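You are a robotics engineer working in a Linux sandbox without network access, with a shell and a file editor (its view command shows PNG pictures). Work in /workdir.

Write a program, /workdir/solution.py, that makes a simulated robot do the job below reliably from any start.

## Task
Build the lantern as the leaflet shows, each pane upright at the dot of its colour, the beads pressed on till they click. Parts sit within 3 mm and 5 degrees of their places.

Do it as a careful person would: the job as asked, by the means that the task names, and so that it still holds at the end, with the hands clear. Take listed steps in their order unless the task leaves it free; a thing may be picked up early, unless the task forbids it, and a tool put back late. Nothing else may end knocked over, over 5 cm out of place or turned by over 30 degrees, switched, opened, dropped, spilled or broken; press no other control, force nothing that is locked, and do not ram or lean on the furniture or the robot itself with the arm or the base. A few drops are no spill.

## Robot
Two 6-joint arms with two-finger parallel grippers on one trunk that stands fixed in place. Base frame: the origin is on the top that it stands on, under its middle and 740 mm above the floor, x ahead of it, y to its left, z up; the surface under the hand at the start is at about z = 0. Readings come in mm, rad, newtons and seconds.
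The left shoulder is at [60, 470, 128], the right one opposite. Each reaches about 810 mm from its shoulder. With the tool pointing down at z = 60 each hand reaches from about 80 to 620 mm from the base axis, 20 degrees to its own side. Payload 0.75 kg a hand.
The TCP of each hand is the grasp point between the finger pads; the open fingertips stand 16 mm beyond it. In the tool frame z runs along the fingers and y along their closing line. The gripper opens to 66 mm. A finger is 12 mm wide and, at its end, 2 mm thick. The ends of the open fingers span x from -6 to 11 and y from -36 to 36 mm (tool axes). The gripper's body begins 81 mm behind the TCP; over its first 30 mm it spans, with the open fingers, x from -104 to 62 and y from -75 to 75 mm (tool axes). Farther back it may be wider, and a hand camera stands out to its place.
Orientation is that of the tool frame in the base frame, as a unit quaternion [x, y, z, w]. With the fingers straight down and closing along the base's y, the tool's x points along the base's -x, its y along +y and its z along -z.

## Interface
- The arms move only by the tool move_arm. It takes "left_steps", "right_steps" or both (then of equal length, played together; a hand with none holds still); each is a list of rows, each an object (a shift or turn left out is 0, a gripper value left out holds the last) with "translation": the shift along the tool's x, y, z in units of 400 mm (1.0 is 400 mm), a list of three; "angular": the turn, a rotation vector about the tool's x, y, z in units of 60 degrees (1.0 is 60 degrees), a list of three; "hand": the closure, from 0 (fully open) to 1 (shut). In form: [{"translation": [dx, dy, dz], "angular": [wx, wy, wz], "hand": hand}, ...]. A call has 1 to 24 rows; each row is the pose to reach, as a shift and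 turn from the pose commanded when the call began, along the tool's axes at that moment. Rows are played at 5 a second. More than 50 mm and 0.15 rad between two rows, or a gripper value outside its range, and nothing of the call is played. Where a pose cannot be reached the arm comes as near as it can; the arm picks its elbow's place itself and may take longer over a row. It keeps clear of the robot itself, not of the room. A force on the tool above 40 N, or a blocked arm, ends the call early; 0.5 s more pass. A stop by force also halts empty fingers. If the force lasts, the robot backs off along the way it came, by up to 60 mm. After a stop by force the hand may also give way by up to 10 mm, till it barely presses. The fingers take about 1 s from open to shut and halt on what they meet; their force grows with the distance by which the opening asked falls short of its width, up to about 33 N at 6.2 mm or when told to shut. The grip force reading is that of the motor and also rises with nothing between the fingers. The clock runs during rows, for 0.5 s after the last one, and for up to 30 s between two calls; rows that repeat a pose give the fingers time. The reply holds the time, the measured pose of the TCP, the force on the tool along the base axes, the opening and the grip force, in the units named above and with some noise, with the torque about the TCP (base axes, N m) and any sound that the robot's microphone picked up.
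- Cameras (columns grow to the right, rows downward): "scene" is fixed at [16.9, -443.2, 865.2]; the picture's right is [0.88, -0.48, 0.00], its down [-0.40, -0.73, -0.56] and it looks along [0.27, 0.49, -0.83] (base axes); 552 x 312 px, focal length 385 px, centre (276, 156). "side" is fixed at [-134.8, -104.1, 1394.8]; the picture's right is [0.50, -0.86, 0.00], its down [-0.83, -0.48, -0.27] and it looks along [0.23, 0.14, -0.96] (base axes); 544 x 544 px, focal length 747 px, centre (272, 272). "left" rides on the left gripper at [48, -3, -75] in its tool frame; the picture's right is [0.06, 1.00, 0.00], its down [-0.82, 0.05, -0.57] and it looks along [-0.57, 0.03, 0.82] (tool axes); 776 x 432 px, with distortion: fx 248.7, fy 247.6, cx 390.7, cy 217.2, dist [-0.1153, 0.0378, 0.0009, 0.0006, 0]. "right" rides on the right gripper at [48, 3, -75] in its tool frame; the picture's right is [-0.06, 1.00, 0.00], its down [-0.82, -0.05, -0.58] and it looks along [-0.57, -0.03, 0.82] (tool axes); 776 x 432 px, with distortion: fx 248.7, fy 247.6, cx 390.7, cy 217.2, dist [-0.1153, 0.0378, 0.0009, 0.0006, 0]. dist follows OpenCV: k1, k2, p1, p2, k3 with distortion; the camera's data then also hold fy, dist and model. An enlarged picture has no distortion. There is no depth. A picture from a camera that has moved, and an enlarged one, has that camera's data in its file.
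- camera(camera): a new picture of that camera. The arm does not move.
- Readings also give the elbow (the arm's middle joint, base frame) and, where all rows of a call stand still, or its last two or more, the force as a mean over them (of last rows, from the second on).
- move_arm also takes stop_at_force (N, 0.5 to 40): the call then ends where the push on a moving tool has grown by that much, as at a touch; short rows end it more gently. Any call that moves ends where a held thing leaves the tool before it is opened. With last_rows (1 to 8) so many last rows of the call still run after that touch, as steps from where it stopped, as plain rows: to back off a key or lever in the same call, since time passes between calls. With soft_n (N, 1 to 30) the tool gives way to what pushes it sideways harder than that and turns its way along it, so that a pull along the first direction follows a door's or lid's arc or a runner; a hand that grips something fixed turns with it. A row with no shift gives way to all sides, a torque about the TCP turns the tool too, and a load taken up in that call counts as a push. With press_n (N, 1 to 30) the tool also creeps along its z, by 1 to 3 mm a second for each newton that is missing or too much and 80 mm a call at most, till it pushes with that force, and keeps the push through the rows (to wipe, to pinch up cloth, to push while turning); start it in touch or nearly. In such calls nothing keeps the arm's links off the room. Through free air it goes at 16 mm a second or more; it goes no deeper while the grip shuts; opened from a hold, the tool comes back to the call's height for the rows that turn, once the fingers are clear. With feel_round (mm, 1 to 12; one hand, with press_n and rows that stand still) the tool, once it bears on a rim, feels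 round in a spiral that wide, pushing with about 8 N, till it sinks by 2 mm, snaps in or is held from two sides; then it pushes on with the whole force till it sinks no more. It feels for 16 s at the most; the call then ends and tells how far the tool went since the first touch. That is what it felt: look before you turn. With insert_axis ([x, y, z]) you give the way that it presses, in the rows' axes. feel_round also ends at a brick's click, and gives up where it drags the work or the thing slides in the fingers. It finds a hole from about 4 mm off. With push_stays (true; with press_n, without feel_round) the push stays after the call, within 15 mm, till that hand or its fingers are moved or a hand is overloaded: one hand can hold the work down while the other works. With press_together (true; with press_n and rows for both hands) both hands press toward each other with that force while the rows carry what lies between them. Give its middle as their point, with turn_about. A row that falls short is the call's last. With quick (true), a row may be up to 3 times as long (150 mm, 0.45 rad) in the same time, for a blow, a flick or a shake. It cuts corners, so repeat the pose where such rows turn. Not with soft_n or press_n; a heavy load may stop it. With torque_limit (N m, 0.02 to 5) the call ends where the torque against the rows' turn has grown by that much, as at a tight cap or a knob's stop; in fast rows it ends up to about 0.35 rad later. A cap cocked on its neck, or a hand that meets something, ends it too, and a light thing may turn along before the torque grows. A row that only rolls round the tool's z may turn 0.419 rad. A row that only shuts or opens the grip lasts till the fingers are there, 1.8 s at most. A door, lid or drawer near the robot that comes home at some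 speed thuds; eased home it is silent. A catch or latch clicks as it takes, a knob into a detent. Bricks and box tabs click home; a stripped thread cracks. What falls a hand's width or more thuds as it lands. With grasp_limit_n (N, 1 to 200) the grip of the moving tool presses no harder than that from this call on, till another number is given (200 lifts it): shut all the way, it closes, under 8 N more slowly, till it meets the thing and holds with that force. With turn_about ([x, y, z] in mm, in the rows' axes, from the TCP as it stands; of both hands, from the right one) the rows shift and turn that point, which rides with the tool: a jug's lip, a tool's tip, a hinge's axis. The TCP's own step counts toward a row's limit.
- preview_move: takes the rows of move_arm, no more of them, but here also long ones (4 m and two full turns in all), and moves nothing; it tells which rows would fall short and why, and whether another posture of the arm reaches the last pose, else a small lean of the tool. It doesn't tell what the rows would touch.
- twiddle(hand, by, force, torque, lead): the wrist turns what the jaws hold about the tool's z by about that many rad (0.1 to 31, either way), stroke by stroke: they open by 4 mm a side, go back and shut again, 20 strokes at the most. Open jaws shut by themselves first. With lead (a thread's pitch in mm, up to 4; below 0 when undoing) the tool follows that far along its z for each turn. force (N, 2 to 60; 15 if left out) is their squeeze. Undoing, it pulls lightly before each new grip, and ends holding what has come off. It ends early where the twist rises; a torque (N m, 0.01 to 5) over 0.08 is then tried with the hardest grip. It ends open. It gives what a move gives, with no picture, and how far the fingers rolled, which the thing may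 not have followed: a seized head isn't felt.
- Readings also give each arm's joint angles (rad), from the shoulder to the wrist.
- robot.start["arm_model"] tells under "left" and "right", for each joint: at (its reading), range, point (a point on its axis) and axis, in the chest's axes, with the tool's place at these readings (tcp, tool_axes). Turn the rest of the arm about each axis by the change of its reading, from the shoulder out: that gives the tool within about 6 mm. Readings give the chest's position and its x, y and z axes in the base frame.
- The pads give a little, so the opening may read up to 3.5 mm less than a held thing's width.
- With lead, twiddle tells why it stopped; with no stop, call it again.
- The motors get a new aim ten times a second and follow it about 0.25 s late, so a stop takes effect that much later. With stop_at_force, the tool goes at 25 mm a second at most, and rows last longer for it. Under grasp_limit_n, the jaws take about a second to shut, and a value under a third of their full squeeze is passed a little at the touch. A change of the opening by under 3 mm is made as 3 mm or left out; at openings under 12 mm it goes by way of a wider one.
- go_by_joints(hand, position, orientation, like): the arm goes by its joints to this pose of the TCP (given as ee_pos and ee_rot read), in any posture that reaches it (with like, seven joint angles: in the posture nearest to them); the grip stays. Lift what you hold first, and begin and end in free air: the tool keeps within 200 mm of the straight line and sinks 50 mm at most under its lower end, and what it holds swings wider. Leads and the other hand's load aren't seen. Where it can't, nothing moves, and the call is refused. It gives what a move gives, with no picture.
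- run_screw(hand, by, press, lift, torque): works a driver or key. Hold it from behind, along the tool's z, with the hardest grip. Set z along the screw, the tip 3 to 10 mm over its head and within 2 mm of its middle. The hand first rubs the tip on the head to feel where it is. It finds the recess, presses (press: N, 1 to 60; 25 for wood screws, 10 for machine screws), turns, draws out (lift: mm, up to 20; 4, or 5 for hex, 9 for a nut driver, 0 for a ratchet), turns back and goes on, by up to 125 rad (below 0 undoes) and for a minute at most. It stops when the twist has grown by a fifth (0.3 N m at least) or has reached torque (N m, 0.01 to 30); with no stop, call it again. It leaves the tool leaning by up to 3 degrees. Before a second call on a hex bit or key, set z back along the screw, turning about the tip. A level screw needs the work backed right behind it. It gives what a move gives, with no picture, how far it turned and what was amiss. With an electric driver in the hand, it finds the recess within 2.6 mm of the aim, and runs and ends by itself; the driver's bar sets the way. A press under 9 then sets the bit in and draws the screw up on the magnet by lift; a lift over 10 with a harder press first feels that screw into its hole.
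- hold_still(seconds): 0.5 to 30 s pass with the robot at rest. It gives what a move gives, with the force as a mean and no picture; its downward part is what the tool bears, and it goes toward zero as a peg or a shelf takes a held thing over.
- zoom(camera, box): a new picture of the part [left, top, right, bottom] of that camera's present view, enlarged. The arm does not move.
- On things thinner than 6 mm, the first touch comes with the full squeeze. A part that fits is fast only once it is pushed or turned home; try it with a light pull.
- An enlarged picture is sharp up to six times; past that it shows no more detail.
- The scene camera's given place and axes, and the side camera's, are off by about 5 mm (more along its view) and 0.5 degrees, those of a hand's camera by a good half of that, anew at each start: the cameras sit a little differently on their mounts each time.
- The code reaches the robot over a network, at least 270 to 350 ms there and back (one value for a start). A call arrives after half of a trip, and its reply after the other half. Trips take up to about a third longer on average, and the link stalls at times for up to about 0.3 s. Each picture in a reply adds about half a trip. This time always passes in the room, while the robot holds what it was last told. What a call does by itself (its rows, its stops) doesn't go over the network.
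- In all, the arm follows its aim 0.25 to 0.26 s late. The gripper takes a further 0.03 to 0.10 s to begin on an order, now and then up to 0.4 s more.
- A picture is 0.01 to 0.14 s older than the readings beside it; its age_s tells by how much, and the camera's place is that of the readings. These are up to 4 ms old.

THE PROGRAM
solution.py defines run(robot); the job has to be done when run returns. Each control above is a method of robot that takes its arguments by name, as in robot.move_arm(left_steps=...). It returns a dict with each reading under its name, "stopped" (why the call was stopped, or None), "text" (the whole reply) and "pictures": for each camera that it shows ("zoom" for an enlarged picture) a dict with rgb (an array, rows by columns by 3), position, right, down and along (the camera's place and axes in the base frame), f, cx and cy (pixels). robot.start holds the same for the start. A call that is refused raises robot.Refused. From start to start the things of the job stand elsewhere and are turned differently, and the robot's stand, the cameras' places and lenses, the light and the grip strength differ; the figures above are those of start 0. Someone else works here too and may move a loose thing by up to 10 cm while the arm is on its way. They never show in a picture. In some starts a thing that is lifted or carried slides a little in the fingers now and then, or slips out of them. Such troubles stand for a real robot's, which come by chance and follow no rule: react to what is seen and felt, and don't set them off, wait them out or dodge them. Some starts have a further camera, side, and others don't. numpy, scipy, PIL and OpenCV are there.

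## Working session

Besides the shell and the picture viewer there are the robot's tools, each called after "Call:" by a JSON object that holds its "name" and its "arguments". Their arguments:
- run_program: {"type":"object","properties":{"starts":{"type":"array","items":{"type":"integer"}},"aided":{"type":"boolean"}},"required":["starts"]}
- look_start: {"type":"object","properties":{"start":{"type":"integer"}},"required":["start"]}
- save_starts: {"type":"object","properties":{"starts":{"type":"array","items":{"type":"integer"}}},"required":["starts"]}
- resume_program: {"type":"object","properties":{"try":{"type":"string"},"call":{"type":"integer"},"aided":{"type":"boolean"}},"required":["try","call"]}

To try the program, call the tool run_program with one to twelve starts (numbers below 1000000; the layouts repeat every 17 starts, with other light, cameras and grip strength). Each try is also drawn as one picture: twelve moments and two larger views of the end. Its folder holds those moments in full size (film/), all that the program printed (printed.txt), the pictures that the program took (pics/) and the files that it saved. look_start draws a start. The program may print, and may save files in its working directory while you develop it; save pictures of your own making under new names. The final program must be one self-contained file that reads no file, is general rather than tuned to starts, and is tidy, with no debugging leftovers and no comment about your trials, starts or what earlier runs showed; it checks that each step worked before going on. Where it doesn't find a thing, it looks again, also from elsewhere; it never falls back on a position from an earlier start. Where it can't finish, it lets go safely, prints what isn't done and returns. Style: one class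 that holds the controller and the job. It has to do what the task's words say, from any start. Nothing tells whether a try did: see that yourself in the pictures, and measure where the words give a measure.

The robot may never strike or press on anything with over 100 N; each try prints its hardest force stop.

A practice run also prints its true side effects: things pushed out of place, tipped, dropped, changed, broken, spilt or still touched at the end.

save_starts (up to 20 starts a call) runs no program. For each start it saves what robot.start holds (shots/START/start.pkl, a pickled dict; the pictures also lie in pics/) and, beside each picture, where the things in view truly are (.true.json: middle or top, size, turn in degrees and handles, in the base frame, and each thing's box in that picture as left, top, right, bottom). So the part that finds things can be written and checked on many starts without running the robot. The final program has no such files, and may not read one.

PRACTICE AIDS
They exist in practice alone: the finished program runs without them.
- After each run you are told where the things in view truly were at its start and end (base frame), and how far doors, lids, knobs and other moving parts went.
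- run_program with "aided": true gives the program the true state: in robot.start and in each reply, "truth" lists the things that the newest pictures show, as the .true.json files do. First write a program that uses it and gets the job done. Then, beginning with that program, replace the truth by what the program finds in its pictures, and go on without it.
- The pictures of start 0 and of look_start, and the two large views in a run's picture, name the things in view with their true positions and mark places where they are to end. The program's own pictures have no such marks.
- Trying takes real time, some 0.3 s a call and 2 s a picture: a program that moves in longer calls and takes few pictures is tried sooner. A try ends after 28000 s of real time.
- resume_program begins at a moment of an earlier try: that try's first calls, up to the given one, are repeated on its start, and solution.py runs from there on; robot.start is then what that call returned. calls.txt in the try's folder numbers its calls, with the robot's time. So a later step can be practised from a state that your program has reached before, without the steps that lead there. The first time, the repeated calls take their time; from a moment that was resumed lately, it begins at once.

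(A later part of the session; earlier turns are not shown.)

```bash
cd /workdir; cat src/b_shapes.py; cat src/c_vision.py
```

```text
from a_head import *
#<<<

# ---------------------------------------------------------------- shapes

PITCH = 42.0        # from the base's middle to a row of rods
DECK = 20.0         # top of the base plate
POST_TOP = 110.0
ROOF_TOP = 116.0
ROD_TIP = 124.0
DOT_OUT = 52.5      # from the base's middle to a dot
SLOTS = (-75.0, -25.0, 25.0, 75.0)
PANE_COLOURS = ("green", "blue", "red", "yellow")

# Hue and its play in degrees, then the ranges of saturation and of brightness (the table's is 1).
COLOURS = {
    "white": (45, 32, 0.045, 0.24, 0.95, 99.0),
    "paper": (45, 45, 0.025, 0.15, 0.85, 99.0),
    "cream": (44, 12, 0.10, 0.29, 0.45, 99.0),
    "ivory": (45, 25, 0.05, 0.29, 0.45, 99.0),
    "wood": (33, 6, 0.30, 0.68, 0.36, 99.0),
    "brown": (22, 9, 0.22, 0.66, 0.12, 1.00),
    "orange": (19, 9, 0.56, 9.0, 0.45, 99.0),
    "amber": (19, 10, 0.50, 9.0, 0.15, 99.0),
    "teal": (172, 16, 0.35, 9.0, 0.20, 99.0),
    "green": (118, 38, 0.20, 9.0, 0.20, 99.0),
    "blue": (222, 28, 0.22, 9.0, 0.20, 99.0),
    "red": (3, 17, 0.40, 9.0, 0.35, 99.0),
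    "yellow": (42, 9, 0.56, 9.0, 0.40, 99.0),
    "robot": (0, 360, 1e-6, 0.32, 0.001, 0.32),
    "table": (0, 360, 1e-6, 0.14, 0.30, 2.20),
}


def circle(radius, z, at=(0, 0), count=32):
    angles = np.arange(count) * 2 * np.pi / count
    return np.c_[at[0] + radius * np.cos(angles), at[1] + radius * np.sin(angles), np.full(count, z)]


def oblong(half_x, half_y, z, at=(0, 0), corner=0.0):
    if not corner:
        return np.array([(at[0] + i * half_x, at[1] + j * half_y, z) for i, j in CORNERS], float)
    arcs = circle(corner, z, at, 12)[np.arange(4)[:, None] * 3 + np.arange(4) - 12]
    return np.vstack(arcs + oblong(half_x - corner, half_y - corner, 0)[:, None])


def box(half_x, half_y, bottom, top, at=(0, 0)):
    return np.array([(at[0] - half_x, at[1] - half_y, bottom), (at[0] + half_x, at[1] + half_y, top)], float)


def edges(start, end, face, other_face, outward, sharp):
    """Rows of: both ends, the normals of both faces, the way out of the colour, and whether the
    edge shows even where it is no outline."""
    parts = np.broadcast_arrays(start, end, face, other_face, outward)
    return np.c_[np.concatenate(parts, axis=-1).reshape(-1, 15), np.full(parts[0].size // 3, sharp)]


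def loft(rings, sharp_rings=(), sharp_sides=False, place=np.eye(4)):
    """The edges of a convex body through rings that are stacked along z."""
    rings = apply(place, np.array(rings))
    ahead = np.roll(rings, -1, axis=1)
    sides = unit(np.cross(ahead[1:] - rings[:-1], rings[1:] - ahead[:-1]))
    cap = np.broadcast_to(place[:3, 2], sides[:1].shape)
    faces = np.concatenate([-cap, sides, cap])
    behind = np.roll(sides, 1, axis=1)
    return np.vstack([edges(rings[:-1], rings[1:], sides, behind, sides + behind, sharp_sides)]
                     + [edges(rings[i], ahead[i], faces[i], faces[i + 1], faces[i] + faces[i + 1], i in sharp_rings)
                        for i in range(len(rings))])


def mark(ring, face=(0, 0, 1), filled=False):
    """A closed line on a face; filled, it is the outline of a patch of colour."""
    ahead = np.roll(ring, -1, axis=0)
    return edges(ring, ahead, face, face, unit(np.cross(ahead - ring, face)) * filled, True)


def slab(half_x, half_y, height, bevel):
    """A plate with rounded edges."""
    angles = np.linspace(0, QUARTER, 4)
    rims = [(bevel * (1 - np.cos(a)), bevel * (1 - np.sin(a))) for a in angles[::-1]]
    rims += [(bevel * (1 - np.cos(a)), height - bevel * (1 - np.sin(a))) for a in angles]
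    return loft([oblong(half_x - inset, half_y - inset, z, corner=bevel - inset + 0.1) for inset, z in rims])


def skin(boxes, spacing):
    """Points over the surfaces of boxes."""
    points = []
    for low, high in boxes:
        counts = np.ceil((high - low) / spacing).astype(int) + 1
        grid = np.array(list(itertools.product(*map(np.linspace, low, high, counts))))
        points.append(grid[np.any((grid == low) | (grid == high), axis=1)])
    return np.vstack(points)


def shape(lines, boxes, signs=(), symmetry=4, spacing=8.0):
    """lines: pairs of a colour and its edges. signs: what shows the thing from afar, as a weight,
    a colour and the points where that colour is (or, with a weight below 0, is not)."""
    return SimpleNamespace(edges=np.vstack([part for _, part in lines]),
                           colours=np.concatenate([[colour] * len(part) for colour, part in lines]),
                           boxes=np.array(boxes), cloud=skin(boxes, spacing), signs=signs, symmetry=symmetry)


@functools.cache
def base_shape():
    lines, boxes = [("white", slab(62, 62, DECK, 3.0))], [box(62, 62, 0, DECK), box(22, 22, DECK, DECK + 2.5)]
    for at in np.array(CORNERS) * PITCH:
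        rod = loft([oblong(half, half, z, at) for half, z in ((4, DECK), (4, 112), (2.7, 116))], (0,), True)
        tip = loft([circle(r, z, at, 16) for r, z in ((2.7, 116), (3, 121), (3, 123), (2, ROD_TIP))])
        lines += [("wood", rod), ("wood", tip)]
        boxes.append(box(4, 4, DECK, ROD_TIP, at))
    dots = circle(DOT_OUT, DECK, count=4)
    lines += [("dot", mark(circle(6, DECK, at, 24), filled=True)) for at in dots]
    signs = [(1.0, "white", oblong(56, 56, DECK, corner=12)), (-1.0, "white", oblong(80, 80, 10, corner=20)),
             (1.0, "dot", dots), (-1.0, "dot", circle(32, DECK, count=8)),
             (1.0, "wood", np.vstack([oblong(PITCH, PITCH, z) for z in (45, 100)]))]
    return shape(lines, boxes, signs)


@functools.cache
def post_shape():
    lines = [loft([oblong(12, 12, 0), oblong(12, 12, 90)], (0, 1), True)]
    sides, groove = turn(Z, np.arange(4) * QUARTER), np.array([(12, 2, 0), (12, 2, 90), (12, -2, 90), (12, -2, 0)])
    for z, face in ((0, -1), (90, 1)):
        lines.append(mark(oblong(4.3, 4.3, z), (0, 0, face)))
        lines += [mark(apply(side, oblong(2.5, 2, z, (9.5, 0))), (0, 0, face))[:3] for side in sides]
    lines += [mark(apply(side, groove), side[:3, 0])[::2] for side in sides]
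    signs = [(1.0, "brown", np.vstack([circle(5, z, count=4) for z in (10, 45, 80)])),
             (-0.7, "brown", np.vstack([circle(32, z, count=8) for z in (10, 80)])),
             (0.3, "table", circle(36, 0, count=8))]
    return shape([("brown", np.vstack(lines))], [box(12, 12, 0, 90)], signs)


@functools.cache
def fallen_post_shape():
    """What shows a post that lies on its side, along x."""
    signs = [(1.0, "brown", np.array([(x, y, 16) for x in (-36, -12, 12, 36) for y in (-4, 4)])),
             (-0.7, "brown", oblong(62, 30, 12, corner=25)), (0.3, "table", oblong(66, 36, 0, corner=25))]
    return SimpleNamespace(signs=signs, symmetry=2, boxes=np.array([box(45, 12, 0, 24)]))


@functools.cache
def roof_shape():
    holes = [mark(oblong(4.4, 4.4, 6, at)[::-1], filled=True) for at in np.array(CORNERS) * PITCH]
    lines = [("teal", np.vstack([loft([oblong(59, 59, 0), oblong(59, 59, 6)], (0, 1), True)] + holes)),
             ("white", loft([oblong(17, 17, 30), oblong(1, 1, 42)], (0,), True))]
    signs = [(1.0, "teal", oblong(52, 52, 6, corner=10)), (-1.0, "teal", oblong(74, 74, 6, corner=20))]
    return shape(lines, [box(59, 59, 0, 6), box(17, 17, 6, 33), box(8, 8, 33, 42)], signs)


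@functools.cache
def light_shape():
    lines = [("ivory", loft([circle(19, 0), circle(19, 15), circle(18, 16)])),
             ("wood", loft([circle(r, z, count=16) for r, z in ((3, 16), (4.8, 23), (0.6, 36))]))]
    signs = [(1.0, "cream", circle(12, 13, count=8)), (-1.0, "cream", circle(34, 8, count=12)),
             (0.3, "wood", circle(1, 25, count=1)), (0.5, "table", circle(36, 0, count=8))]
    return shape(lines, [box(19, 19, 0, 16), box(4.8, 4.8, 16, 36)], signs, symmetry=24)


@functools.cache
def bead_shape():
    lines = [("amber", loft([circle(r, z) for r, z in ((7, 0.3), (8.7, 3.3), (8.7, 14), (7.1, 17.6))], (3,)))]
    signs = [(1.0, "orange", circle(3, 9, count=4)), (-1.0, "orange", circle(20, 9, count=12)),
             (0.4, "table", circle(22, 0, count=8))]
    return shape(lines, [box(9, 9, 0, 18)], signs, symmetry=24, spacing=6.0)


@functools.cache
def pane_shape(colour):
    faces = [oblong(34.5, 44.5, z, corner=3.0) for z in (-1.5, 1.5)]
    lines = [(colour, loft(faces, (0, 1), place=shift(z=44.5) @ turn(X, QUARTER)))]
    return shape(lines, [box(34.5, 1.5, 0, 89)], symmetry=2, spacing=6.0)


@functools.cache
def block_shape():
    between = np.array([(x, y, 18) for x in (-86, -50, 0, 50, 86) for y in (-30, 0, 30)])
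    tops = np.array([(x, y, 80) for x in SLOTS for y in (-24, 24)])
    signs = [(1.0, "wood", between), (-1.0, "wood", oblong(110, 58, 10, corner=20)), (1.0, "dot", tops)]
    return shape([("wood", slab(92, 40, 22, 2.0))], [box(92, 40, 0, 22)], signs, symmetry=2)


@functools.cache
def leaflet_shape():
    """A sheet that leans back on its stand, with its frame at the middle of its lower edge."""
    lean = np.array([0, 140, 262]) / 297
    sheet = lambda across, up: np.array([(x, 0, 0) + s * lean for x in across for s in up])
    rim = sheet((210, -210), (0, 297))[[0, 1, 3, 2]]
    signs = [(1.0, "paper", sheet((-195, -100, 0, 100, 195), (12, 150, 285))),
             (-1.0, "paper", np.vstack([sheet((-235, 235), (12, 150, 285)), sheet((-150, 0, 150), (-25, 322))])),
             (0.3, "table", sheet((-180, -90, 0, 90, 180), (0,)) - (0, 30, 0))]
    steps = [box(210, 97 - 14 * i, 0, 53 * (i + 1), (0, 97 + 14 * i)) for i in range(5)]
    form = shape([("paper", mark(rim, np.cross((1, 0, 0), lean), filled=True))], steps, signs, symmetry=1, spacing=500)
    form.cloud = np.vstack([sheet(np.linspace(-210, 210, 22), np.linspace(0, 297, 16)), skin(steps[-1:], 40)])
    return form


SHAPES = {"base": base_shape, "post": post_shape, "roof": roof_shape, "light": light_shape, "bead": bead_shape,
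          "block": block_shape, "leaflet": leaflet_shape}
from b_shapes import *
#<<<

# ---------------------------------------------------------------- pictures

def camera_pose(picture):
    return frame([picture["right"], picture["down"], picture["along"]], picture["position"])


def make_view(picture, balance=1, camera=None):
    """A picture with its camera's pose and the colour that the table has in it."""
    return SimpleNamespace(rgb=picture["rgb"], balance=np.float32(balance), focal=picture["f"],
                           centre=np.array([picture["cx"], picture["cy"]]), pose=camera_pose(picture),
                           camera=camera, maps={}, tools={}, robot=[])


def table_grey(picture):
    """The colour of the bare table, which is most of what lies between the arms."""
    view = make_view(picture)
    pixels = project(view, np.array(list(itertools.product(range(0, 450, 10), range(-450, 450, 10), [0]))))
    colours = sample(view.rgb, pixels[None, inside(view, pixels)])[0]
    top, low = colours.max(axis=1), colours.min(axis=1)
    return np.median(colours[(top > 60) & (top - low < 0.25 * top)], axis=0)


def unclipped(view, hue, saturation):
    """A picture relative to the table's colour. Where it is overexposed, it is taken to be a little
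    brighter still if that brings it nearer to this hue and saturation."""
    rgb, rows = view.rgb / view.balance, np.any(view.rgb > 250, axis=2)
    tint = cv2.cvtColor(np.float32([[(hue, saturation, 1)]]), cv2.COLOR_HSV2RGB)[0]
    raised = np.minimum(tint * np.max(rgb[rows] / tint, axis=1, keepdims=True), 1.16 * rgb[rows])
    rgb[rows] = np.where(view.rgb[rows] > 250, raised, rgb[rows])
    return rgb


def colour_map(view, colour, level=0):
    """How much each pixel looks like this colour, from 0 to 255, in a picture halved level times."""
    if (colour, level) in view.maps:
        return view.maps[colour, level]
    if level:
        likeness = cv2.pyrDown(colour_map(view, colour, level - 1))
    elif colour == "dot":
        likeness = np.max([colour_map(view, name) for name in PANE_COLOURS], axis=0)
    else:
        middle, play = COLOURS[colour][:2]
        pale, vivid, dark, bright = np.log(np.float32(COLOURS[colour][2:]))
        smooth = cv2.GaussianBlur(unclipped(view, middle, min(np.exp((pale + vivid) / 2), 0.7)), (0, 0), 0.8)
        hue, *others = cv2.split(cv2.cvtColor(smooth, cv2.COLOR_RGB2HSV))
        saturation, value = np.log(others[0] + 0.003), np.log(others[1] + 0.003)
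        margins = [(play - np.abs(np.abs(np.abs(hue - middle) - 180) - 180)) / 6,
                   np.minimum(saturation - pale, vivid - saturation) / 0.35,
                   np.minimum(value - dark, bright - value) / 0.45]
        likeness = (255 * np.clip(0.5 + np.minimum.reduce(margins), 0, 1)).astype(np.uint8)
    view.maps[colour, level] = likeness
    return likeness


def project(view, points):
    local = apply(inv(view.pose), points)
    return view.centre + view.focal * local[..., :2] / np.maximum(local[..., 2:], 1.0)


def inside(view, pixels, rim=4):
    return np.all((pixels > rim) & (pixels < np.array(view.rgb.shape[1::-1]) - rim), axis=-1)


def sample(image, pixels):
    """An image's values at a two-dimensional array of pixel places."""
    places = (pixels - 0.5).astype(np.float32)
    return np.float32(cv2.remap(image, places, None, cv2.INTER_LINEAR, borderMode=cv2.BORDER_REPLICATE))


def hidden(points, eye, pose, boxes, own=False):
    """Which points these boxes hide from the eye. A box doesn't hide its own skin."""
    back = inv(pose)
    start = apply(back, points)[:, None]
    way = apply(back, eye) - start + 1e-9
    cuts = (boxes[:, 0] + 0.3 - start) / way, (boxes[:, 1] - 0.3 - start) / way
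    hit = np.maximum(np.minimum(*cuts).max(axis=2), 0) < np.minimum(np.maximum(*cuts).min(axis=2), 1)
    if own:
        hit &= ~np.all((start > boxes[:, 0] - 0.3) & (start < boxes[:, 1] + 0.3), axis=2)
    return hit.any(axis=1)


def pose_of(thing, tools=None):
    """Where a thing is. It stands on the table, rides on another thing or is in a hand."""
    if thing.parent is None:
        return thing.local
    return (tools[thing.parent] if thing.parent in HANDS else pose_of(thing.parent, tools)) @ thing.local


def thinned(items, most):
    return items[np.linspace(0, len(items) - 1, min(len(items), most)).astype(int)]


def outline(view, thing, scene, most=300):
    """Points along those edges of a thing that the view should show."""
    pose, eye, rows = pose_of(thing, view.tools), view.pose[:3, 3], thing.shape.edges
    sight = apply(inv(pose), eye) - rows[:, :3]
    front, other = np.sum(sight * rows[:, 6:9], axis=1) > 0, np.sum(sight * rows[:, 9:12], axis=1) > 0
    index = np.flatnonzero(np.where(rows[:, 15] > 0, front | other, front ^ other))
    ends = project(view, apply(pose, rows[index, :6].reshape(-1, 2, 3)))
    lengths = np.minimum(np.linalg.norm(ends[:, 1] - ends[:, 0], axis=1), 1200) / 3 + 1e-9
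    places = np.interp(np.arange(0.5, lengths.sum()), np.r_[0, np.cumsum(lengths)], np.arange(len(index) + 1))
    index, part = index[places.astype(int)], places[:, None] % 1
    points = apply(pose, rows[index, :3] * (1 - part) + rows[index, 3:6] * part)
    keep = thinned(np.flatnonzero(inside(view, project(view, points))), 3 * most // 2)
    keep = keep[~hidden(points[keep], eye, pose, thing.shape.boxes, own=True)]
    for solid in view.robot + [(pose_of(t, view.tools), t.shape.boxes) for t in scene if t is not thing]:
        keep = keep[~hidden(points[keep], eye, *solid)]
    keep = thinned(keep, 3 * most // 4)
    index, points = index[keep], points[keep]
    pixels = project(view, points)
    along = unit(project(view, points + 0.1 * unit(rows[index, 3:6] - rows[index, :3]) @ pose[:3, :3].T) - pixels)
    normals = along[:, ::-1] * (-1, 1)
    outward = np.sum(normals * (project(view, points + 0.1 * rows[index, 12:15] @ pose[:3, :3].T) - pixels), axis=1)
    painted = np.all(rows[index, 6:9] == rows[index, 9:12], axis=1)
    return SimpleNamespace(view=view, thing=thing, points=points, pixels=pixels,
                           normals=normals * np.where(outward < 0, -1, 1)[:, None], colours=thing.shape.colours[index],
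                           outer=((front ^ other)[index] | painted) & np.any(rows[index, 12:15] != 0, axis=1))


def colour_step(line, moves, level, reach):
    """How much of their colour lies inside and outside the points of an outline, for each of
    several ways to move them. The picture is halved level times."""
    pixels = (line.pixels + moves - 0.5) / 2 ** level + 0.5
    sides = np.zeros((2,) + moves.shape[:2])
    for colour in np.unique(line.colours):
        image, rows = colour_map(line.view, colour, level), line.colours == colour
        sides[:, :, rows] = [sample(image, pixels[:, rows] + side * reach * line.normals[rows]) for side in (-1, 1)]
    return sides / 255


def edge_candidates(line, reach, count=3):
    """The offsets in pixels of the clearest edges across each point, and how well each would do."""
    steps = np.arange(-reach - 3, reach + 3.1, 0.5)
    across = line.pixels[:, None] + steps[:, None] * line.normals[:, None]
    along = line.normals[:, None, ::-1] * (-1, 1)
    profile = np.mean([sample(line.view.rgb, across + side * along) for side in (-1.5, 0, 1.5)], axis=0)
    profile /= line.view.balance
    slope = np.linalg.norm(gaussian_filter1d(profile, 1.4, axis=1, order=1), axis=2)
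    slope /= profile.mean(axis=2) + 0.3
    middle = slope[:, 1:-1]
    peaks = middle * ((middle > slope[:, :-2]) & (middle >= slope[:, 2:]) & (np.abs(steps[1:-1]) <= reach))
    best = np.argsort(-peaks, axis=1)[:, :count]
    before, peak, after = (np.take_along_axis(slope, best + i, axis=1) for i in range(3))
    offsets = steps[best + 1] + 0.25 * np.clip((before - after) / np.minimum(before - 2 * peak + after, -1e-9), -1, 1)
    within = colour_step(line, offsets.T[..., None] * line.normals, 0, 2.5)[0].T
    return offsets, np.clip(np.take_along_axis(peaks, best, axis=1) / 0.025 - 0.2, 0, 1) * (0.25 + 0.75 * within)


# ---------------------------------------------------------------- fitting

WRIST = 200.0       # from the TCP back to the point that the hand turns about


def loose(subject, play, moved=np.eye(4)):
    """An unknown: a thing, a view or a hand whose pose may be off by a play, and which may have been
    moved already. A play is six standard deviations, of shifts and turns in the carrier's axes."""
    return SimpleNamespace(subject=subject, play=play, moved=untwist(moved) / np.maximum(play, 1e-9))


def is_view(subject):
    return hasattr(subject, "rgb")


def rides_on(thing, carrier):
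    return thing is carrier or (thing.parent not in (None,) + HANDS and rides_on(thing.parent, carrier))


def pivot(subject, view):
    """The frame in which a play is meant."""
    if is_view(subject):
        return subject.pose
    if subject in HANDS:
        return view.tools[subject] @ shift(z=-WRIST)
    carrier = pose_of(subject, view.tools) @ inv(subject.local)
    return carrier if subject.parent in HANDS else carrier @ shift(*subject.local[:3, 3])


def nudge(unknown, step, views):
    """Moves an unknown by a step in units of its play."""
    subject = unknown.subject
    unknown.moved = unknown.moved + step
    for view in views if subject in HANDS else views[:1]:
        about = pivot(subject, view)
        move = about @ twist(step * unknown.play) @ inv(about)
        if is_view(subject):
            subject.pose = move @ subject.pose
        elif subject in HANDS:
            view.tools[subject] = move @ view.tools[subject]
            view.pose = move @ view.pose if view.camera == subject else view.pose
        else:
            pose = pose_of(subject, view.tools)
            subject.local = subject.local @ inv(pose) @ move @ pose


def sense(subject, line):
    """Whether an outline moves with something (1), against it (-1) or not at all."""
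    if subject in HANDS:
        return (line.thing.parent == subject) - (line.view.camera == subject)
    return -1 if subject is line.view else int(rides_on(line.thing, subject))


def pixel_slopes(line, unknowns):
    """How the pixels of an outline move with each unknown, per unit of its play."""
    slopes = np.zeros((len(line.points), 2, len(unknowns), 6))
    for i, unknown in enumerate(unknowns):
        if sense(unknown.subject, line):
            about = pivot(unknown.subject, line.view)
            axes = about[:3, :3].T[:, None] * sense(unknown.subject, line)
            turned = np.cross(axes, line.points - about[:3, 3])
            moves = np.concatenate([np.broadcast_to(axes, turned.shape), turned]) * unknown.play[:, None, None]
            slopes[:, :, i] = np.moveaxis(project(line.view, line.points + 1e-3 * moves) - line.pixels, 0, -1) * 1e3
    return slopes.reshape(len(line.points), 2, 6 * len(unknowns))


def outlines(views, carriers, scene, most):
    """The outlines of some things and of what rides on them."""
    things = [t for t in scene if any(rides_on(t, carrier) for carrier in carriers)]
    lines = [outline(view, thing, scene, most) for view in views for thing in things]
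    return [line for line in lines if line.outer.sum() > 3]


def seek(views, unknown, scene, width=1.0, things=None):
    """Moves one unknown, within its play times width, to where its outlines, or those of these
    things, best part the colours. Returns how well they then do, from 0 to 1."""
    lines = [line for line in outlines(views, things or [unknown.subject], scene, 120) if sense(unknown.subject, line)]
    if not lines:
        return 0.0
    slopes = [pixel_slopes(line, [unknown]) * width for line in lines]
    across = np.vstack([np.einsum("np,npk->nk", line.normals, s) for line, s in zip(lines, slopes)])
    spread, ways = np.linalg.eigh(across.T @ across / len(across))
    spread = np.sqrt(np.maximum(spread, 1e-9))
    rng = np.random.default_rng(0)
    tries = np.vstack([np.zeros(6), rng.normal(0, 1.3, (900, 6))])
    top = int(np.clip(np.log2(spread[-1] / 3), 1, 4))
    for level in [top] + list(range(top, 0, -1)) + [1]:
        gain = sum(np.subtract(*colour_step(line, np.moveaxis(s @ tries.T, -1, 0), level, 1.2)) @ line.outer
                   for line, s in zip(lines, slopes)) / sum(line.outer.sum() for line in lines)
        order = np.argsort(0.003 * np.sum(tries ** 2, axis=1) - gain)
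        best = tries[order[:12]]
        jitter = rng.normal(size=(300, 6)) * np.minimum(0.5, 0.6 * 2 ** level / spread) * rng.uniform(0.2, 1, (300, 1))
        tries = np.vstack([best, best[np.arange(300) % 12] + jitter @ ways.T])
    nudge(unknown, best[0] * width, views)
    return float(gain[order[0]])


def refine(views, unknowns, scene, things=None, firm=1.0, reaches=(6, 3, 2)):
    """Fits the unknowns to the edges in the views, holding them by firm times their play to where
    they began. Returns, for each thing, the share of its outline that was found and the number of
    points looked at."""
    shares = collections.defaultdict(lambda: (0.0, 0))
    for reach in reaches:
        lines = outlines(views, things or [unknown.subject for unknown in unknowns], scene, 300)
        if not lines:
            return shares
        slopes = np.vstack([np.einsum("np,npk->nk", line.normals, pixel_slopes(line, unknowns)) for line in lines])
        offsets, merits = map(np.vstack, zip(*(edge_candidates(line, reach) for line in lines)))
        moved = np.concatenate([unknown.moved for unknown in unknowns])
        step, rows = np.zeros_like(moved), np.arange(len(slopes))
        for scale in np.geomspace(reach, max(0.6, reach / 4), 6):
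            weights = merits * np.exp(-0.5 * ((offsets - (slopes @ step)[:, None]) / scale) ** 2)
            choice = weights.argmax(axis=1)
            weighted = slopes.T * weights[rows, choice] * (firm / max(1.0, scale)) ** 2
            step = np.linalg.solve(weighted @ slopes + np.eye(len(step)), weighted @ offsets[rows, choice] - moved)
        for unknown, six in zip(unknowns, step.reshape(-1, 6)):
            nudge(unknown, six, views)
    found = (merits * (np.abs(offsets - (slopes @ step)[:, None]) < 1.2)).max(axis=1) > 0.35
    owners = np.concatenate([np.where(line.outer, id(line.thing), 0) for line in lines])
    shares.update({owner: (found[owners == owner].mean(), np.sum(owners == owner)) for owner in set(owners)})
    return shares


def fit(views, unknown, scene, widths, things=None):
    """Seeks one unknown at these widths in turn and then refines it. Returns how well it parts the
    colours, and what refine returns."""
    gains = [seek(views, unknown, scene, width, things) for width in widths]
    return gains[-1], refine(views, [loose(unknown.subject, unknown.play * widths[-1])], scene, things)


# ---------------------------------------------------------------- finding things on the table

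CELL = 4.0
GRID_FROM, GRID_SIZE = np.array([-260.0, -760.0]), (270, 380)


def evidence(views, colour, z, known):
    """A map of the plane at height z: how much the views agree on this colour there."""
    if (colour, z) not in known:
        total = weight = 0
        rows, columns = np.ogrid[:GRID_SIZE[1], :GRID_SIZE[0]]
        flags = cv2.INTER_LINEAR | cv2.WARP_INVERSE_MAP
        for view in views:
            rays = inv(view.pose)[:3] @ [[CELL, 0, GRID_FROM[0]], [0, CELL, GRID_FROM[1]], [0, 0, z], [0, 0, 1]]
            lens = np.array([[view.focal, 0, view.centre[0] - 0.5], [0, view.focal, view.centre[1] - 0.5], [0, 0, 1]])
            ahead = rays[2, 0] * columns + rays[2, 1] * rows + rays[2, 2] > 50
            found, free = (cv2.warpPerspective(image, lens @ rays, GRID_SIZE, flags=flags) / 255
                           for image in (colour_map(view, colour), 255 - colour_map(view, "robot")))
            total, weight = total + found * ahead, weight + np.maximum(found, free) * ahead
        known[colour, z] = (total / (weight + 0.2 + 0.08 * len(views))).astype(np.float32)
    return known[colour, z]


def likely_places(views, form, known, scene):
    """Poses for a shape on the table, the likeliest first, that leave room for what is in the
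    scene by the time that each is asked for."""
    turns = turn(Z, np.arange(0, 360 / form.symmetry, 15 if form.symmetry > 1 else 10) * DEG)
    scores = np.zeros((len(turns),) + GRID_SIZE[::-1], np.float32)
    for score, turned in zip(scores, turns):
        for weight, colour, points in form.signs:
            for x, y, z in apply(turned, points):
                found, moved = evidence(views, colour, round(z), known), np.c_[np.eye(2), (-x / CELL, -y / CELL)]
                score += weight / len(points) * cv2.warpAffine(found, moved, GRID_SIZE)
    best, radius = scores.max(axis=0), np.abs(form.boxes[0, :, :2]).min()
    while True:
        for thing in scene:
            if thing.parent is None:
                foot = cv2.convexHull(np.int32((apply(thing.local, thing.shape.cloud)[:, :2] - GRID_FROM) / CELL + 0.5))
                cv2.fillConvexPoly(best, foot, -9)
                cv2.polylines(best, [foot], True, -9, int(1.2 * radius / CELL) + 1)
        row, column = np.unravel_index(best.argmax(), best.shape)
        cv2.circle(best, (int(column), int(row)), int(max(20, 0.8 * np.abs(form.boxes[0, :, :2]).max()) / CELL), -9, -1)
        yield shift(*GRID_FROM + CELL * np.array([column, row])) @ turns[scores[:, row, column].argmax()]
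```

```bash
cd /workdir; sed -n 420,800p src/f_job.py
```

```text
            close.append(self.snap(hand, points + (0.1 + far[best] / 1200) * (points - points.mean(axis=0))))
            if count % 4 == 0:
                shots.append(self.snap(hand))
        self.park(hand)
        return close

    def sight_base(self, shot, play):
        """A picture's view, moved within a play till it shows the base where that stands; or None."""
        view, scene = self.view(shot), [self.base]
        view.robot = []
        for scale in (1, np.array([1, 1, 1, 0.3, 0.3, 0.5])):
            seek([view], loose(view, play * scale), scene, things=scene)
        return view if refine([view], [loose(view, play_of(12, 6))], scene, scene)[id(self.base)][0] > 0.55 else None

    def adopt(self, errors):
        for hand in HANDS:
            self.drives[hand].goal = self.drives[hand].goal + errors[hand][:6] - self.arms[hand].offsets
            self.arms[hand] = corrected_arm(self.nominal[hand], errors[hand])

    def calibrate(self, close):
        """Finds out from close pictures of the base how it and the arms truly stand, and the colours
        of its dots. Returns whether that worked."""
        for play, limit in ((play_of(8, 3.2), 30), (play_of(4, 1), 1.5), (play_of(2, 0.5), 1.5)):
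            pairs = [(shot, view) for shot in close if (view := self.sight_base(shot, play))]
            if min(sum(shot.camera == hand for shot, _ in pairs) for hand in HANDS) < 4:
                self.adopt(dict.fromkeys(HANDS, 0 * ERROR_PLAY))
                return False
            dots = apply(self.base.local, circle(DOT_OUT, DECK, count=4))
            sightings = [(shot.camera, shot.angles[shot.camera], inv(view.pose) @ self.base.local)
                         for shot, view in pairs]
            errors, self.base.local, misses = solve_errors(self.nominal, sightings, self.base.local)
            self.adopt(errors)
            strays = [id(shot) for (shot, _), miss in zip(pairs, misses) if miss > limit]
            close = [shot for shot in close if id(shot) not in strays]
        colours = np.array([sum(sample(colour_map(view, colour), project(view, dots)[None])[0] for _, view in pairs)
                            for colour in PANE_COLOURS])
        sides = max(itertools.permutations(range(4)), key=lambda order: colours[range(4), order].sum())
        self.dots = dict(zip(PANE_COLOURS, sides))
        return True

    def try_out(self, kind, pose, views):
        """A thing fitted to the views from a rough pose, with how much it looks like its kind."""
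        thing = new_thing(kind, SHAPES[kind](), pose)
        play = FLAT * play_of(4 + thing.shape.boxes[0, 1, 0] / 20, 8 if thing.shape.symmetry < 24 else 0)
        gain, shares = fit(views, loose(thing, play), self.scene + [thing], (1, 0.5))
        share, points = shares[id(thing)]
        thing.likeness = gain * share * points / (points + 40)
        return thing

    def find(self, kind, count, views, known):
        """Adds to the scene what looks like this kind of thing, till that many clearly do."""
        found = []
        for pose in itertools.islice(likely_places(views, SHAPES[kind](), known, self.scene), 2 * count + 3):
            starts = [pose @ turn(Z, angle * DEG) for angle in ((0, 30, 60) if kind == "post" else (0,))]
            thing = max((self.try_out(kind, start, views) for start in starts), key=lambda t: t.likeness)
            apart = min(np.linalg.norm((pose_of(t) - thing.local)[:2, 3]) for t in self.scene if t.parent not in HANDS)
            if thing.likeness > 0.08 and apart > 17:
                thing.likeness *= 0.3 ** sum(np.linalg.norm(dud - thing.local[:2, 3]) < 25 for dud in self.duds)
                self.scene.append(thing)
                found.append(thing)
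            if sum(t.likeness > 0.22 for t in found) >= count:
                break
        return found

    def find_fallen(self, views, known):
        """Adds the posts that clearly lie on their sides, each with that end as its top which is
        easier to take. Returns how many there are."""
        grips = grip_poses("post")[0]
        for count, pose in enumerate(likely_places(views, fallen_post_shape(), known, self.scene)):
            post = self.try_out("post", pose @ LYING, views)
            if post.likeness < 0.36:
                return count
            ends = [post.local, post.local @ shift(z=90) @ turn(X, np.pi)]
            costs = [min(self.table_costs(hand, post, end, grips).min() for hand in HANDS) for end in ends]
            post.rest, post.local = LYING, ends[np.argmin(costs)]
            self.scene.append(post)

    def find_panes(self, block, colours, views):
        """Adds the panes of these colours that stand in the block."""
        fits = {}
        for colour, slot in itertools.product(colours, SLOTS):
            pane = new_thing("pane", pane_shape(colour), shift(slot, 0, 6) @ turn(Z, QUARTER), block)
            pane.colour, pane.likeness = colour, seek(views, loose(pane, PANE_PLAY), [block, pane])
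            fits[colour, slot] = pane
        choices = [[fits[pair] for pair in zip(colours, slots)]
                   for slots in itertools.permutations(SLOTS, len(colours))]
        best = max(choices, key=lambda panes: sum(pane.likeness for pane in panes))
        self.scene += [pane for pane in best if pane.likeness > 0.12]

    def take_stock(self, views):
        """Finds what stands on the table. Returns whether all parts are there."""
        self.scene = [t for t in self.scene if rides_on(t, self.base) or t.parent in HANDS]
        taken, known = [t.colour or t.kind for t in self.scene], {}
        for kind, count in STOCK.items():
            count -= taken.count(kind)
            if count > 0 and kind == "post":
                count -= self.find_fallen(views, known)
            if count > 0:
                found = self.find(kind, count, views, known)
                if kind == "block" and found:
                    colours = [colour for colour in PANE_COLOURS if colour not in taken]
                    self.find_panes(max(found, key=lambda t: t.likeness), colours, views)
        names = [t.colour or t.kind for t in self.scene]
        return all(names.count(name) >= STOCK.get(name, 1) for name in PANE_COLOURS + ("roof", "post", "light", "bead"))

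    def follow_base(self, views):
        """Finds the base again, with what is on it, wherever it has got to."""
        base, built = self.base, [t for t in self.scene if rides_on(t, self.base)]
        signs = [(weight / (2 if t.kind == "post" else 1), colour, apply(inv(base.local) @ pose_of(t), points))
                 for t in built for weight, colour, points in t.shape.signs if weight > 0 or t.kind in ("base", "roof")]
        places = likely_places(views, SimpleNamespace(signs=signs, symmetry=4, boxes=base.shape.boxes), {}, [])
        before, found = base.local, []
        for base.local in [before] + list(itertools.islice(places, 3)):
            found.append((fit(views, loose(base, FLAT * play_of(8, 6)), built, (1, 0.35))[0], base.local))
        poses = max(found, key=lambda pair: pair[0])[1] @ turn(Z, np.arange(4) * QUARTER)
        dots = circle(DOT_OUT, DECK, count=4)
        merits = [0.1 * np.trace(inv(before) @ pose)
                  + sum(sample(colour_map(view, colour), project(view, apply(pose, dots[[side]]))[None]).item() / 255
                        for view in views for colour, side in self.dots.items()) for pose in poses]
        base.local = poses[np.argmax(merits)]

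    def look_round(self, wide):
        """Pictures of the whole table."""
        for hand in HANDS:
            self.park(hand)
        return [self.snap("scene")] + [shot for hand in HANDS for shot in self.look_over(hand, wide)]

    def settle_views(self, shots):
        """The views of some pictures. The fixed camera's is the first, and is set right by the base."""
        views = [self.view(shot) for shot in shots]
        seek(views[:1], loose(views[0], play_of(6, 0.5)), self.scene, things=[self.base])
        return views

    def look_again(self):
        """Finds everything anew, from other places each time, till no part is missing."""
        shots = []
        for wide in (30, 70, 110):
            shots = self.look_round(wide) + shots[1:7]
            self.follow_base([self.view(shot) for shot in shots[1:]])
            if self.take_stock(self.settle_views(shots)):
                return

    def survey(self):
        """Gets to know the arms and the table."""
        for hand in HANDS:
            self.play(hand, np.linspace(self.angles(hand), self.angles(hand) + (0, 0.3, 0, 0, 0, 0), 8))
        for wide in (0, 60, 120):
            shots = self.look_round(wide)
            self.base = self.find_base(shots)
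            self.scene = [self.base]
            if self.calibrate([shot for hand in HANDS for shot in self.look_at_base(hand, shots)]):
                break
        else:
            raise RuntimeError("the base wasn't seen well enough")
        if not self.take_stock(self.settle_views(shots)):
            self.look_again()
        self.floor = 0.0
        self.table = np.float32([pose_of(t)[:2, 3] for t in self.scene if t.likeness > 0.22]
                                + [arm.root[:2, 3] for arm in self.arms.values()])

    # ------------------------------------------------------------ choosing grips

    def hold_costs(self, hand, thing, pose, grips, rise, gap, wanted=True):
        """What it costs a hand to hold a thing at a pose, for each way round and each grip. It is
        infinite where the hand can't move in along its fingers or carry the thing up by rise. A
        single grip is one that is made already, and needs less to spare."""
        tools = pose @ ways_round(thing.kind)[:, None] @ grips
        angles = arm_angles(self.arms[hand], np.stack([tools, tools @ shift(z=-BACK), shift(z=rise) @ tools]))
        spare, margin = comfort(self.arms[hand], angles).min(axis=0), 1.0 if len(grips) > 1 else 0.1
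        smooth = np.abs(angles - angles[0]).max(axis=(0, 3)) < 1
        fine = self.allowed(hand, angles, 0.04 * margin).all(axis=0) & smooth & wanted
        costs = np.full(fine.shape, np.inf)
        if fine.any():
            obstacles = self.obstacles(hand, thing, other_arm=False)
            room = np.min([self.clearance(hand, stage[fine], gap, obstacles) for stage in angles[:2]], axis=0)
            strain = 0.12 / np.maximum(spare[fine], 0.04) + np.abs(angles[0, fine, 3]) / 4
            costs[fine] = np.where(room > 2 * margin, (7 / np.maximum(room, 3)) ** 2 + strain, np.inf)
        return costs

    def seat_costs(self, hand, thing, seat, grips, wanted=True):
        """The costs of holding a thing at its seat, and of the other hand being too near to watch."""
        pose = shift(z=LOOSE[thing.kind] * (0.5 if len(grips) > 1 else 1)) @ self.base.local @ seat
        cramped = np.linalg.norm((self.base.local - self.arms[OTHER[hand]].root)[:2, 3]) < 330
        gap = GRIPS[thing.hold].width + RELEASE
        return 14 * cramped + self.hold_costs(hand, thing, pose, grips, HOVER - pose[2, 3], gap, wanted)

    def rise(self, thing):
        """How far a thing must go straight up to come free."""
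        return HOVER - thing.local[2, 3] if thing.parent is self.base else LIFT

    def table_costs(self, hand, thing, pose, grips, wanted=True):
        return self.hold_costs(hand, thing, pose, grips, self.rise(thing), GRIPS[thing.hold].opening, wanted)

    def free_spots(self, thing):
        """Poses on the table with room for a thing, those that suit both arms best first."""
        spots = np.array(list(itertools.product(range(60, 460, 20), range(-300, 301, 20))), float)
        spots = spots[[cv2.pointPolygonTest(cv2.convexHull(self.table), spot, False) >= 0 for spot in spots]]
        cloud = self.obstacles(HANDS[0], thing, other_arm=False)[0][0].data
        radius = np.linalg.norm(apply(thing.rest, thing.shape.cloud)[:, :2], axis=1).max()
        room = cKDTree(cloud[cloud[:, 2] < 150, :2]).query(spots)[0] - radius
        angles = range(0, 360, 60) if thing.rest[Z, Z] < 0.5 else (0, 25, -25) if thing.shape.symmetry < 24 else (0,)
        far = np.max([np.linalg.norm(spots - arm.root[:2, 3], axis=1) for arm in self.arms.values()], axis=0)
        merits = np.where(room > 14, np.minimum(room, 70) - far / 2.5, -np.inf)
        while np.isfinite(merits.max()):
            spot = spots[merits.argmax()]
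            merits[np.linalg.norm(spots - spot, axis=1) < 45] = -np.inf
            yield from shift(*spot) @ turn(Z, np.array(angles) * DEG) @ thing.rest

    def relays(self, hand, thing, grips, costs, ends):
        """Ways to go on by setting a thing down, for either hand to take it anew."""
        new_grips = grip_poses(thing.hold)[0]
        for spot in itertools.islice(self.free_spots(thing), 24):
            put = costs + self.table_costs(hand, thing, spot, grips, np.isfinite(costs)).min(axis=0)
            if np.isfinite(put.min()):
                on = min((self.table_costs(taker, thing, spot, new_grips, np.isfinite(end)) + end).min()
                         for taker, end in ends.items())
                if np.isfinite(on):
                    yield SimpleNamespace(cost=put.min() + on + 6, grip=put.argmin(), spot=spot, taking=None)

    def handovers(self, hand, thing, grips, costs, ends):
        """Ways to go on by passing a pane to the other hand in the air, to and fro if need be."""
        taker, gap, spots, takings = OTHER[hand], GRIPS["pane"].opening, passing_spots(), pane_takings()
        self.eases = self.eases or {h: np.array([passing_ease(self.arms[h], t) for t in takings]) for h in HANDS}
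        meet = {h: (self.eases[h][:len(takings) // 2] > 0.1) @ (self.eases[OTHER[h]] > 0.1).T for h in HANDS}
        later = {h: np.where(meet[h], 10 + usual_passing_costs(), np.inf) for h in HANDS}
        for _ in range(4):
            ends = {h: np.minimum(ends[h], (later[h] + np.tile(ends[OTHER[h]], 2)).min(axis=1)) for h in HANDS}
        if len(grips) == 1:
            passes, eases = passing_costs(grips), [passing_ease(self.arms[hand], grips[0])]
        else:
            passes, eases = later[hand] - 10, self.eases[hand]
        sums = costs[:, None] + passes + np.tile(ends[taker], 2)
        for pair in np.argsort(sums, axis=None)[:np.isfinite(sums).sum()]:
            give, take = np.unravel_index(pair, sums.shape)
            ease = np.minimum(eases[give], self.eases[taker][take])
            for i in np.argsort(-ease)[:min(6, np.sum(ease > 0.04))]:
                angles = {h: grip_angles(self.arms[h], spots[i], grip)
                          for h, grip in ((hand, grips[give]), (taker, takings[take]))}
                room = min(self.clearance(h, a, gap, self.obstacles(h, thing, other_arm=False)).min()
                           for h, a in angles.items())
                if room > ROOM and all(self.allowed(h, a, 0).all() for h, a in angles.items()):
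                    cost = sums[give, take] + 0.3 / ease[i]
                    yield SimpleNamespace(cost=cost, grip=give, spot=spots[i], taking=takings[take])
                    break

    def way_on(self, hand, thing, grips, costs, seat):
        """Which of these grips, at these costs so far, gets a thing to its seat best. The answer
        holds the spot where the thing changes grip on its way, if it must."""
        direct = costs + self.seat_costs(hand, thing, seat, grips, np.isfinite(costs)).min(axis=0)
        ways = [SimpleNamespace(cost=direct.min() + 30 * (thing.misses > 1), grip=direct.argmin(), spot=None)]
        if ways[0].cost > 12 and np.isfinite(costs.min()):
            new_grips, extras = grip_poses(thing.hold)
            ends = {taker: extras + self.seat_costs(taker, thing, seat, new_grips).min(axis=0) for taker in HANDS}
            changes = self.handovers if thing.kind == "pane" else self.relays
            ways += itertools.islice(changes(hand, thing, grips, costs, ends), 4)
        return min(ways, key=lambda way: way.cost)

    def choose(self, things, seat):
        """The thing, the hand and the grip to begin with."""
        grips, extras = grip_poses(things[0].hold)
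        ends = {hand: self.seat_costs(hand, things[0], seat, grips).min(axis=0) for hand in HANDS}
        starts = [(thing, hand, extras + self.table_costs(hand, thing, pose_of(thing), grips))
                  for thing in things for hand in HANDS]
        starts.sort(key=lambda start: min((start[2] + ends[start[1]]).min(), start[2].min() + 12))
        for thing, hand, costs in starts:
            way = self.way_on(hand, thing, grips, costs.min(axis=0), seat)
            if np.isfinite(way.cost):
                return thing, hand, ways_round(thing.kind)[costs[:, way.grip].argmin()] @ grips[way.grip]
        if things[0].hold == "light":
            things[0].hold = "flame"
            return self.choose(things[:1], seat)
        raise RuntimeError(f"no hand can bring a {things[0].kind} to its place")

    def steps(self):
        """What goes where on the base, in the leaflet's order."""
        rods = np.array(CORNERS) * PITCH
        steps = [("light", None, shift(z=DECK))] + [("post", None, shift(*rod, DECK)) for rod in rods]
        steps += [("pane", colour, turn(Z, self.dots[colour] * QUARTER) @ shift(PITCH, 0, DECK) @ turn(Z, QUARTER))
                  for colour in PANE_COLOURS]
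        steps += [("roof", None, shift(z=POST_TOP))] + [("bead", None, shift(*rod, ROOF_TOP)) for rod in rods]
        return [SimpleNamespace(kind=kind, colour=colour, seat=seat, thing=None, hand=None)
                for kind, colour, seat in steps]

    # ------------------------------------------------------------ taking and setting down

    def go_to(self, hand, pose, gap=None):
        self.travel(hand, arm_angles(self.arms[hand], pose), gap)

    def holds(self, hand, thing):
        return 0.4 * GRIPS[thing.hold].width < self.gap(hand) < GRIPS[thing.hold].width + 3

    def close_on(self, hand, thing, grip):
        """Moves in along the fingers and shuts them on a thing."""
        pose = pose_of(thing, self.tools())
        there = self.settle(hand, pose @ grip @ shift(z=-28), 2.5, 4) and self.settle(hand, pose @ grip, 1.2, 6)
        if not (there and self.shut_on(hand, thing)):
            self.set_gap(hand, GRIPS[thing.hold].opening)
            self.slide(hand, self.tool(hand) @ shift(z=-BACK))
            raise RuntimeError(f"the fingers missed the {thing.kind}")
        thing.parent, thing.local, thing.misses = hand, inv(self.tool(hand)) @ pose, 0
        thing.local[1, 3] = 0.0
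        thing.gripped = thing.local

    def take(self, hand, thing, grip):
        """Picks a thing up from the table, the block or the base."""
        self.park(OTHER[hand])
        self.go_to(hand, pose_of(thing) @ grip @ shift(z=-BACK), GRIPS[thing.hold].opening)
        stand, rise = thing.parent or thing, self.rise(thing)
        views = [self.look(hand, np.vstack([corners(stand), corners(thing)]) + self.rng.normal(0, 8, (16, 3)))]
        if stand is self.base:
            found = self.measure(thing, views, (1, 5))
        else:
            stand.local = shift(z=-corners(stand)[:, 2].min()) @ stand.local
            found = self.locate(stand, views, np.array([3, 3, 0.6, 0, 0, 5 * DEG * (stand.shape.symmetry < 24)]))
            found |= stand is not thing and self.locate(thing, views, PANE_PLAY * (1, 0.3, 0, 0, 1, 0))
        if not found:
            self.duds.append(pose_of(thing)[:2, 3])
            raise RuntimeError(f"the {thing.kind} isn't where it was")
        self.close_on(hand, thing, grip)
        self.slide(hand, shift(z=rise) @ self.tool(hand))

    def let_go(self, hand, parent):
        """Opens the fingers a little and draws them back. The load then rides on parent."""
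        thing, tool = self.load(hand), self.tool(hand)
        thing.local = (inv(pose_of(parent)) if parent else np.eye(4)) @ tool @ thing.local
        thing.parent = parent
        self.set_gap(hand, GRIPS[thing.hold].width + RELEASE)
        self.slide(hand, tool @ shift(z=-BACK))

    def watch(self, hand, thing, points, along=None):
        """Views of a thing and of these points: from a hand's own camera, and from the other hand's
        in two directions. That one then stays, looking across the first one's line of sight, and
        along a line if one is given."""
        watcher, outer = OTHER[hand], corners(thing, self.tools())
        shown = np.vstack([points, outer] + [outer + part * (outer.mean(axis=0) - outer) for part in (0.35, 0.65)])
        elevations = (8, 16, 24) if thing.kind == "bead" else (20, 30, 42)
        angles, sights, share = self.viewpoints(watcher, shown, elevations, (260, 340, 430, 520), range(-60, 61, 30))
        if len(angles) < 40 or thing.misses > 2:
            angles, sights, share = self.viewpoints(watcher, shown, (*elevations, 54), (200, 260, 340, 460),
                                                    range(-160, 180, 40))
        far = np.linalg.norm(tool_pose(self.arms[watcher], angles)[:, :3, 3] - shown.mean(axis=0), axis=1)
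        merits, level = 3 * share - far / 1500 + self.rng.uniform(0, 0.4 * thing.misses, len(far)), unit(sights[:, :2])
        crossing = 1.2 * np.abs(level[:, None, 0] * level[:, 1] - level[:, None, 1] * level[:, 0])
        crossing -= sights @ sights.T > np.cos(12 * DEG)
        own = unit(outer.mean(axis=0) - (self.tool(hand) @ self.arms[hand].camera)[:3, 3])
        extras = 2 * np.minimum(np.linalg.norm(np.cross(sights, own), axis=1), 0.7)
        if along is None:
            extras += 0.7 * (merits + crossing).max(axis=1, initial=0)
        else:
            extras += 1.5 * np.minimum(np.abs(level @ along[:2]), 0.93)
        first = self.go_best(watcher, angles, merits + crossing[self.best_free(watcher, angles, merits + extras)])
        views = [self.look(watcher, shown)]
        self.go_best(watcher, angles, merits + extras + crossing[first])
        return views + [self.look(watcher, shown), self.look(hand, shown)]

    def fit_part(self, thing, views, doubt):
        """Fits a part, the hand that holds it and the base to some views. The more doubt, the farther
        the part may be from where it was put or gripped. Changes nothing, but returns the share of
        the part's outline that was found, the poses of all things and what the arm's angles are off."""
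        hand, scene, before = thing.parent, self.scene, [t.local for t in self.scene]
        views = [SimpleNamespace(**{**vars(view), "tools": dict(view.tools)}) for view in views]
        own = [view for view in views if view.camera == hand]
        base, part, wrists = loose(self.base, FLAT * play_of(2, 1.5)), loose(thing, play_of(2, 1.5) * doubt), []
        eyes = [loose(view, VIEW_PLAY) for view in views if view.camera != hand]
        if own:
            arm = self.arms[hand]
            angles = arm_angles(arm, own[0].tools[hand])
            usual, now = tool_pose(arm, np.array([angles + arm.usual - arm.offsets, angles])) @ shift(z=-WRIST)
            wrists = [loose(hand, play_of(2.3, 0.75), inv(usual) @ now)]
            play = np.r_[2.5, 1, 2.5, np.array([1.5, 3, 1.5]) * DEG * (0.3 if thing.kind == "bead" else 1)]
            part = loose(thing, play * np.minimum(doubt, (5, 1.5, 5, 2.5, 5, 2.5)), thing.local @ inv(thing.gripped))
        for width in SEARCHES[doubt]:
            seek(views, base, scene, width)
            for eye in eyes:
                seek([eye.subject], eye, scene, width, [self.base])
            for wrist in wrists:
                seek(own, part, scene, width / doubt)
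                seek(views, wrist, scene, width, [self.base, thing])
            seek(views, part, scene, width / doubt)
        posts = [loose(t, np.eye(6)[5] * 2 * DEG, shift(*-t.local[:3, 3]) @ t.local)
                 for t in scene if t.seated and t.kind == "post" and t is not thing]
```

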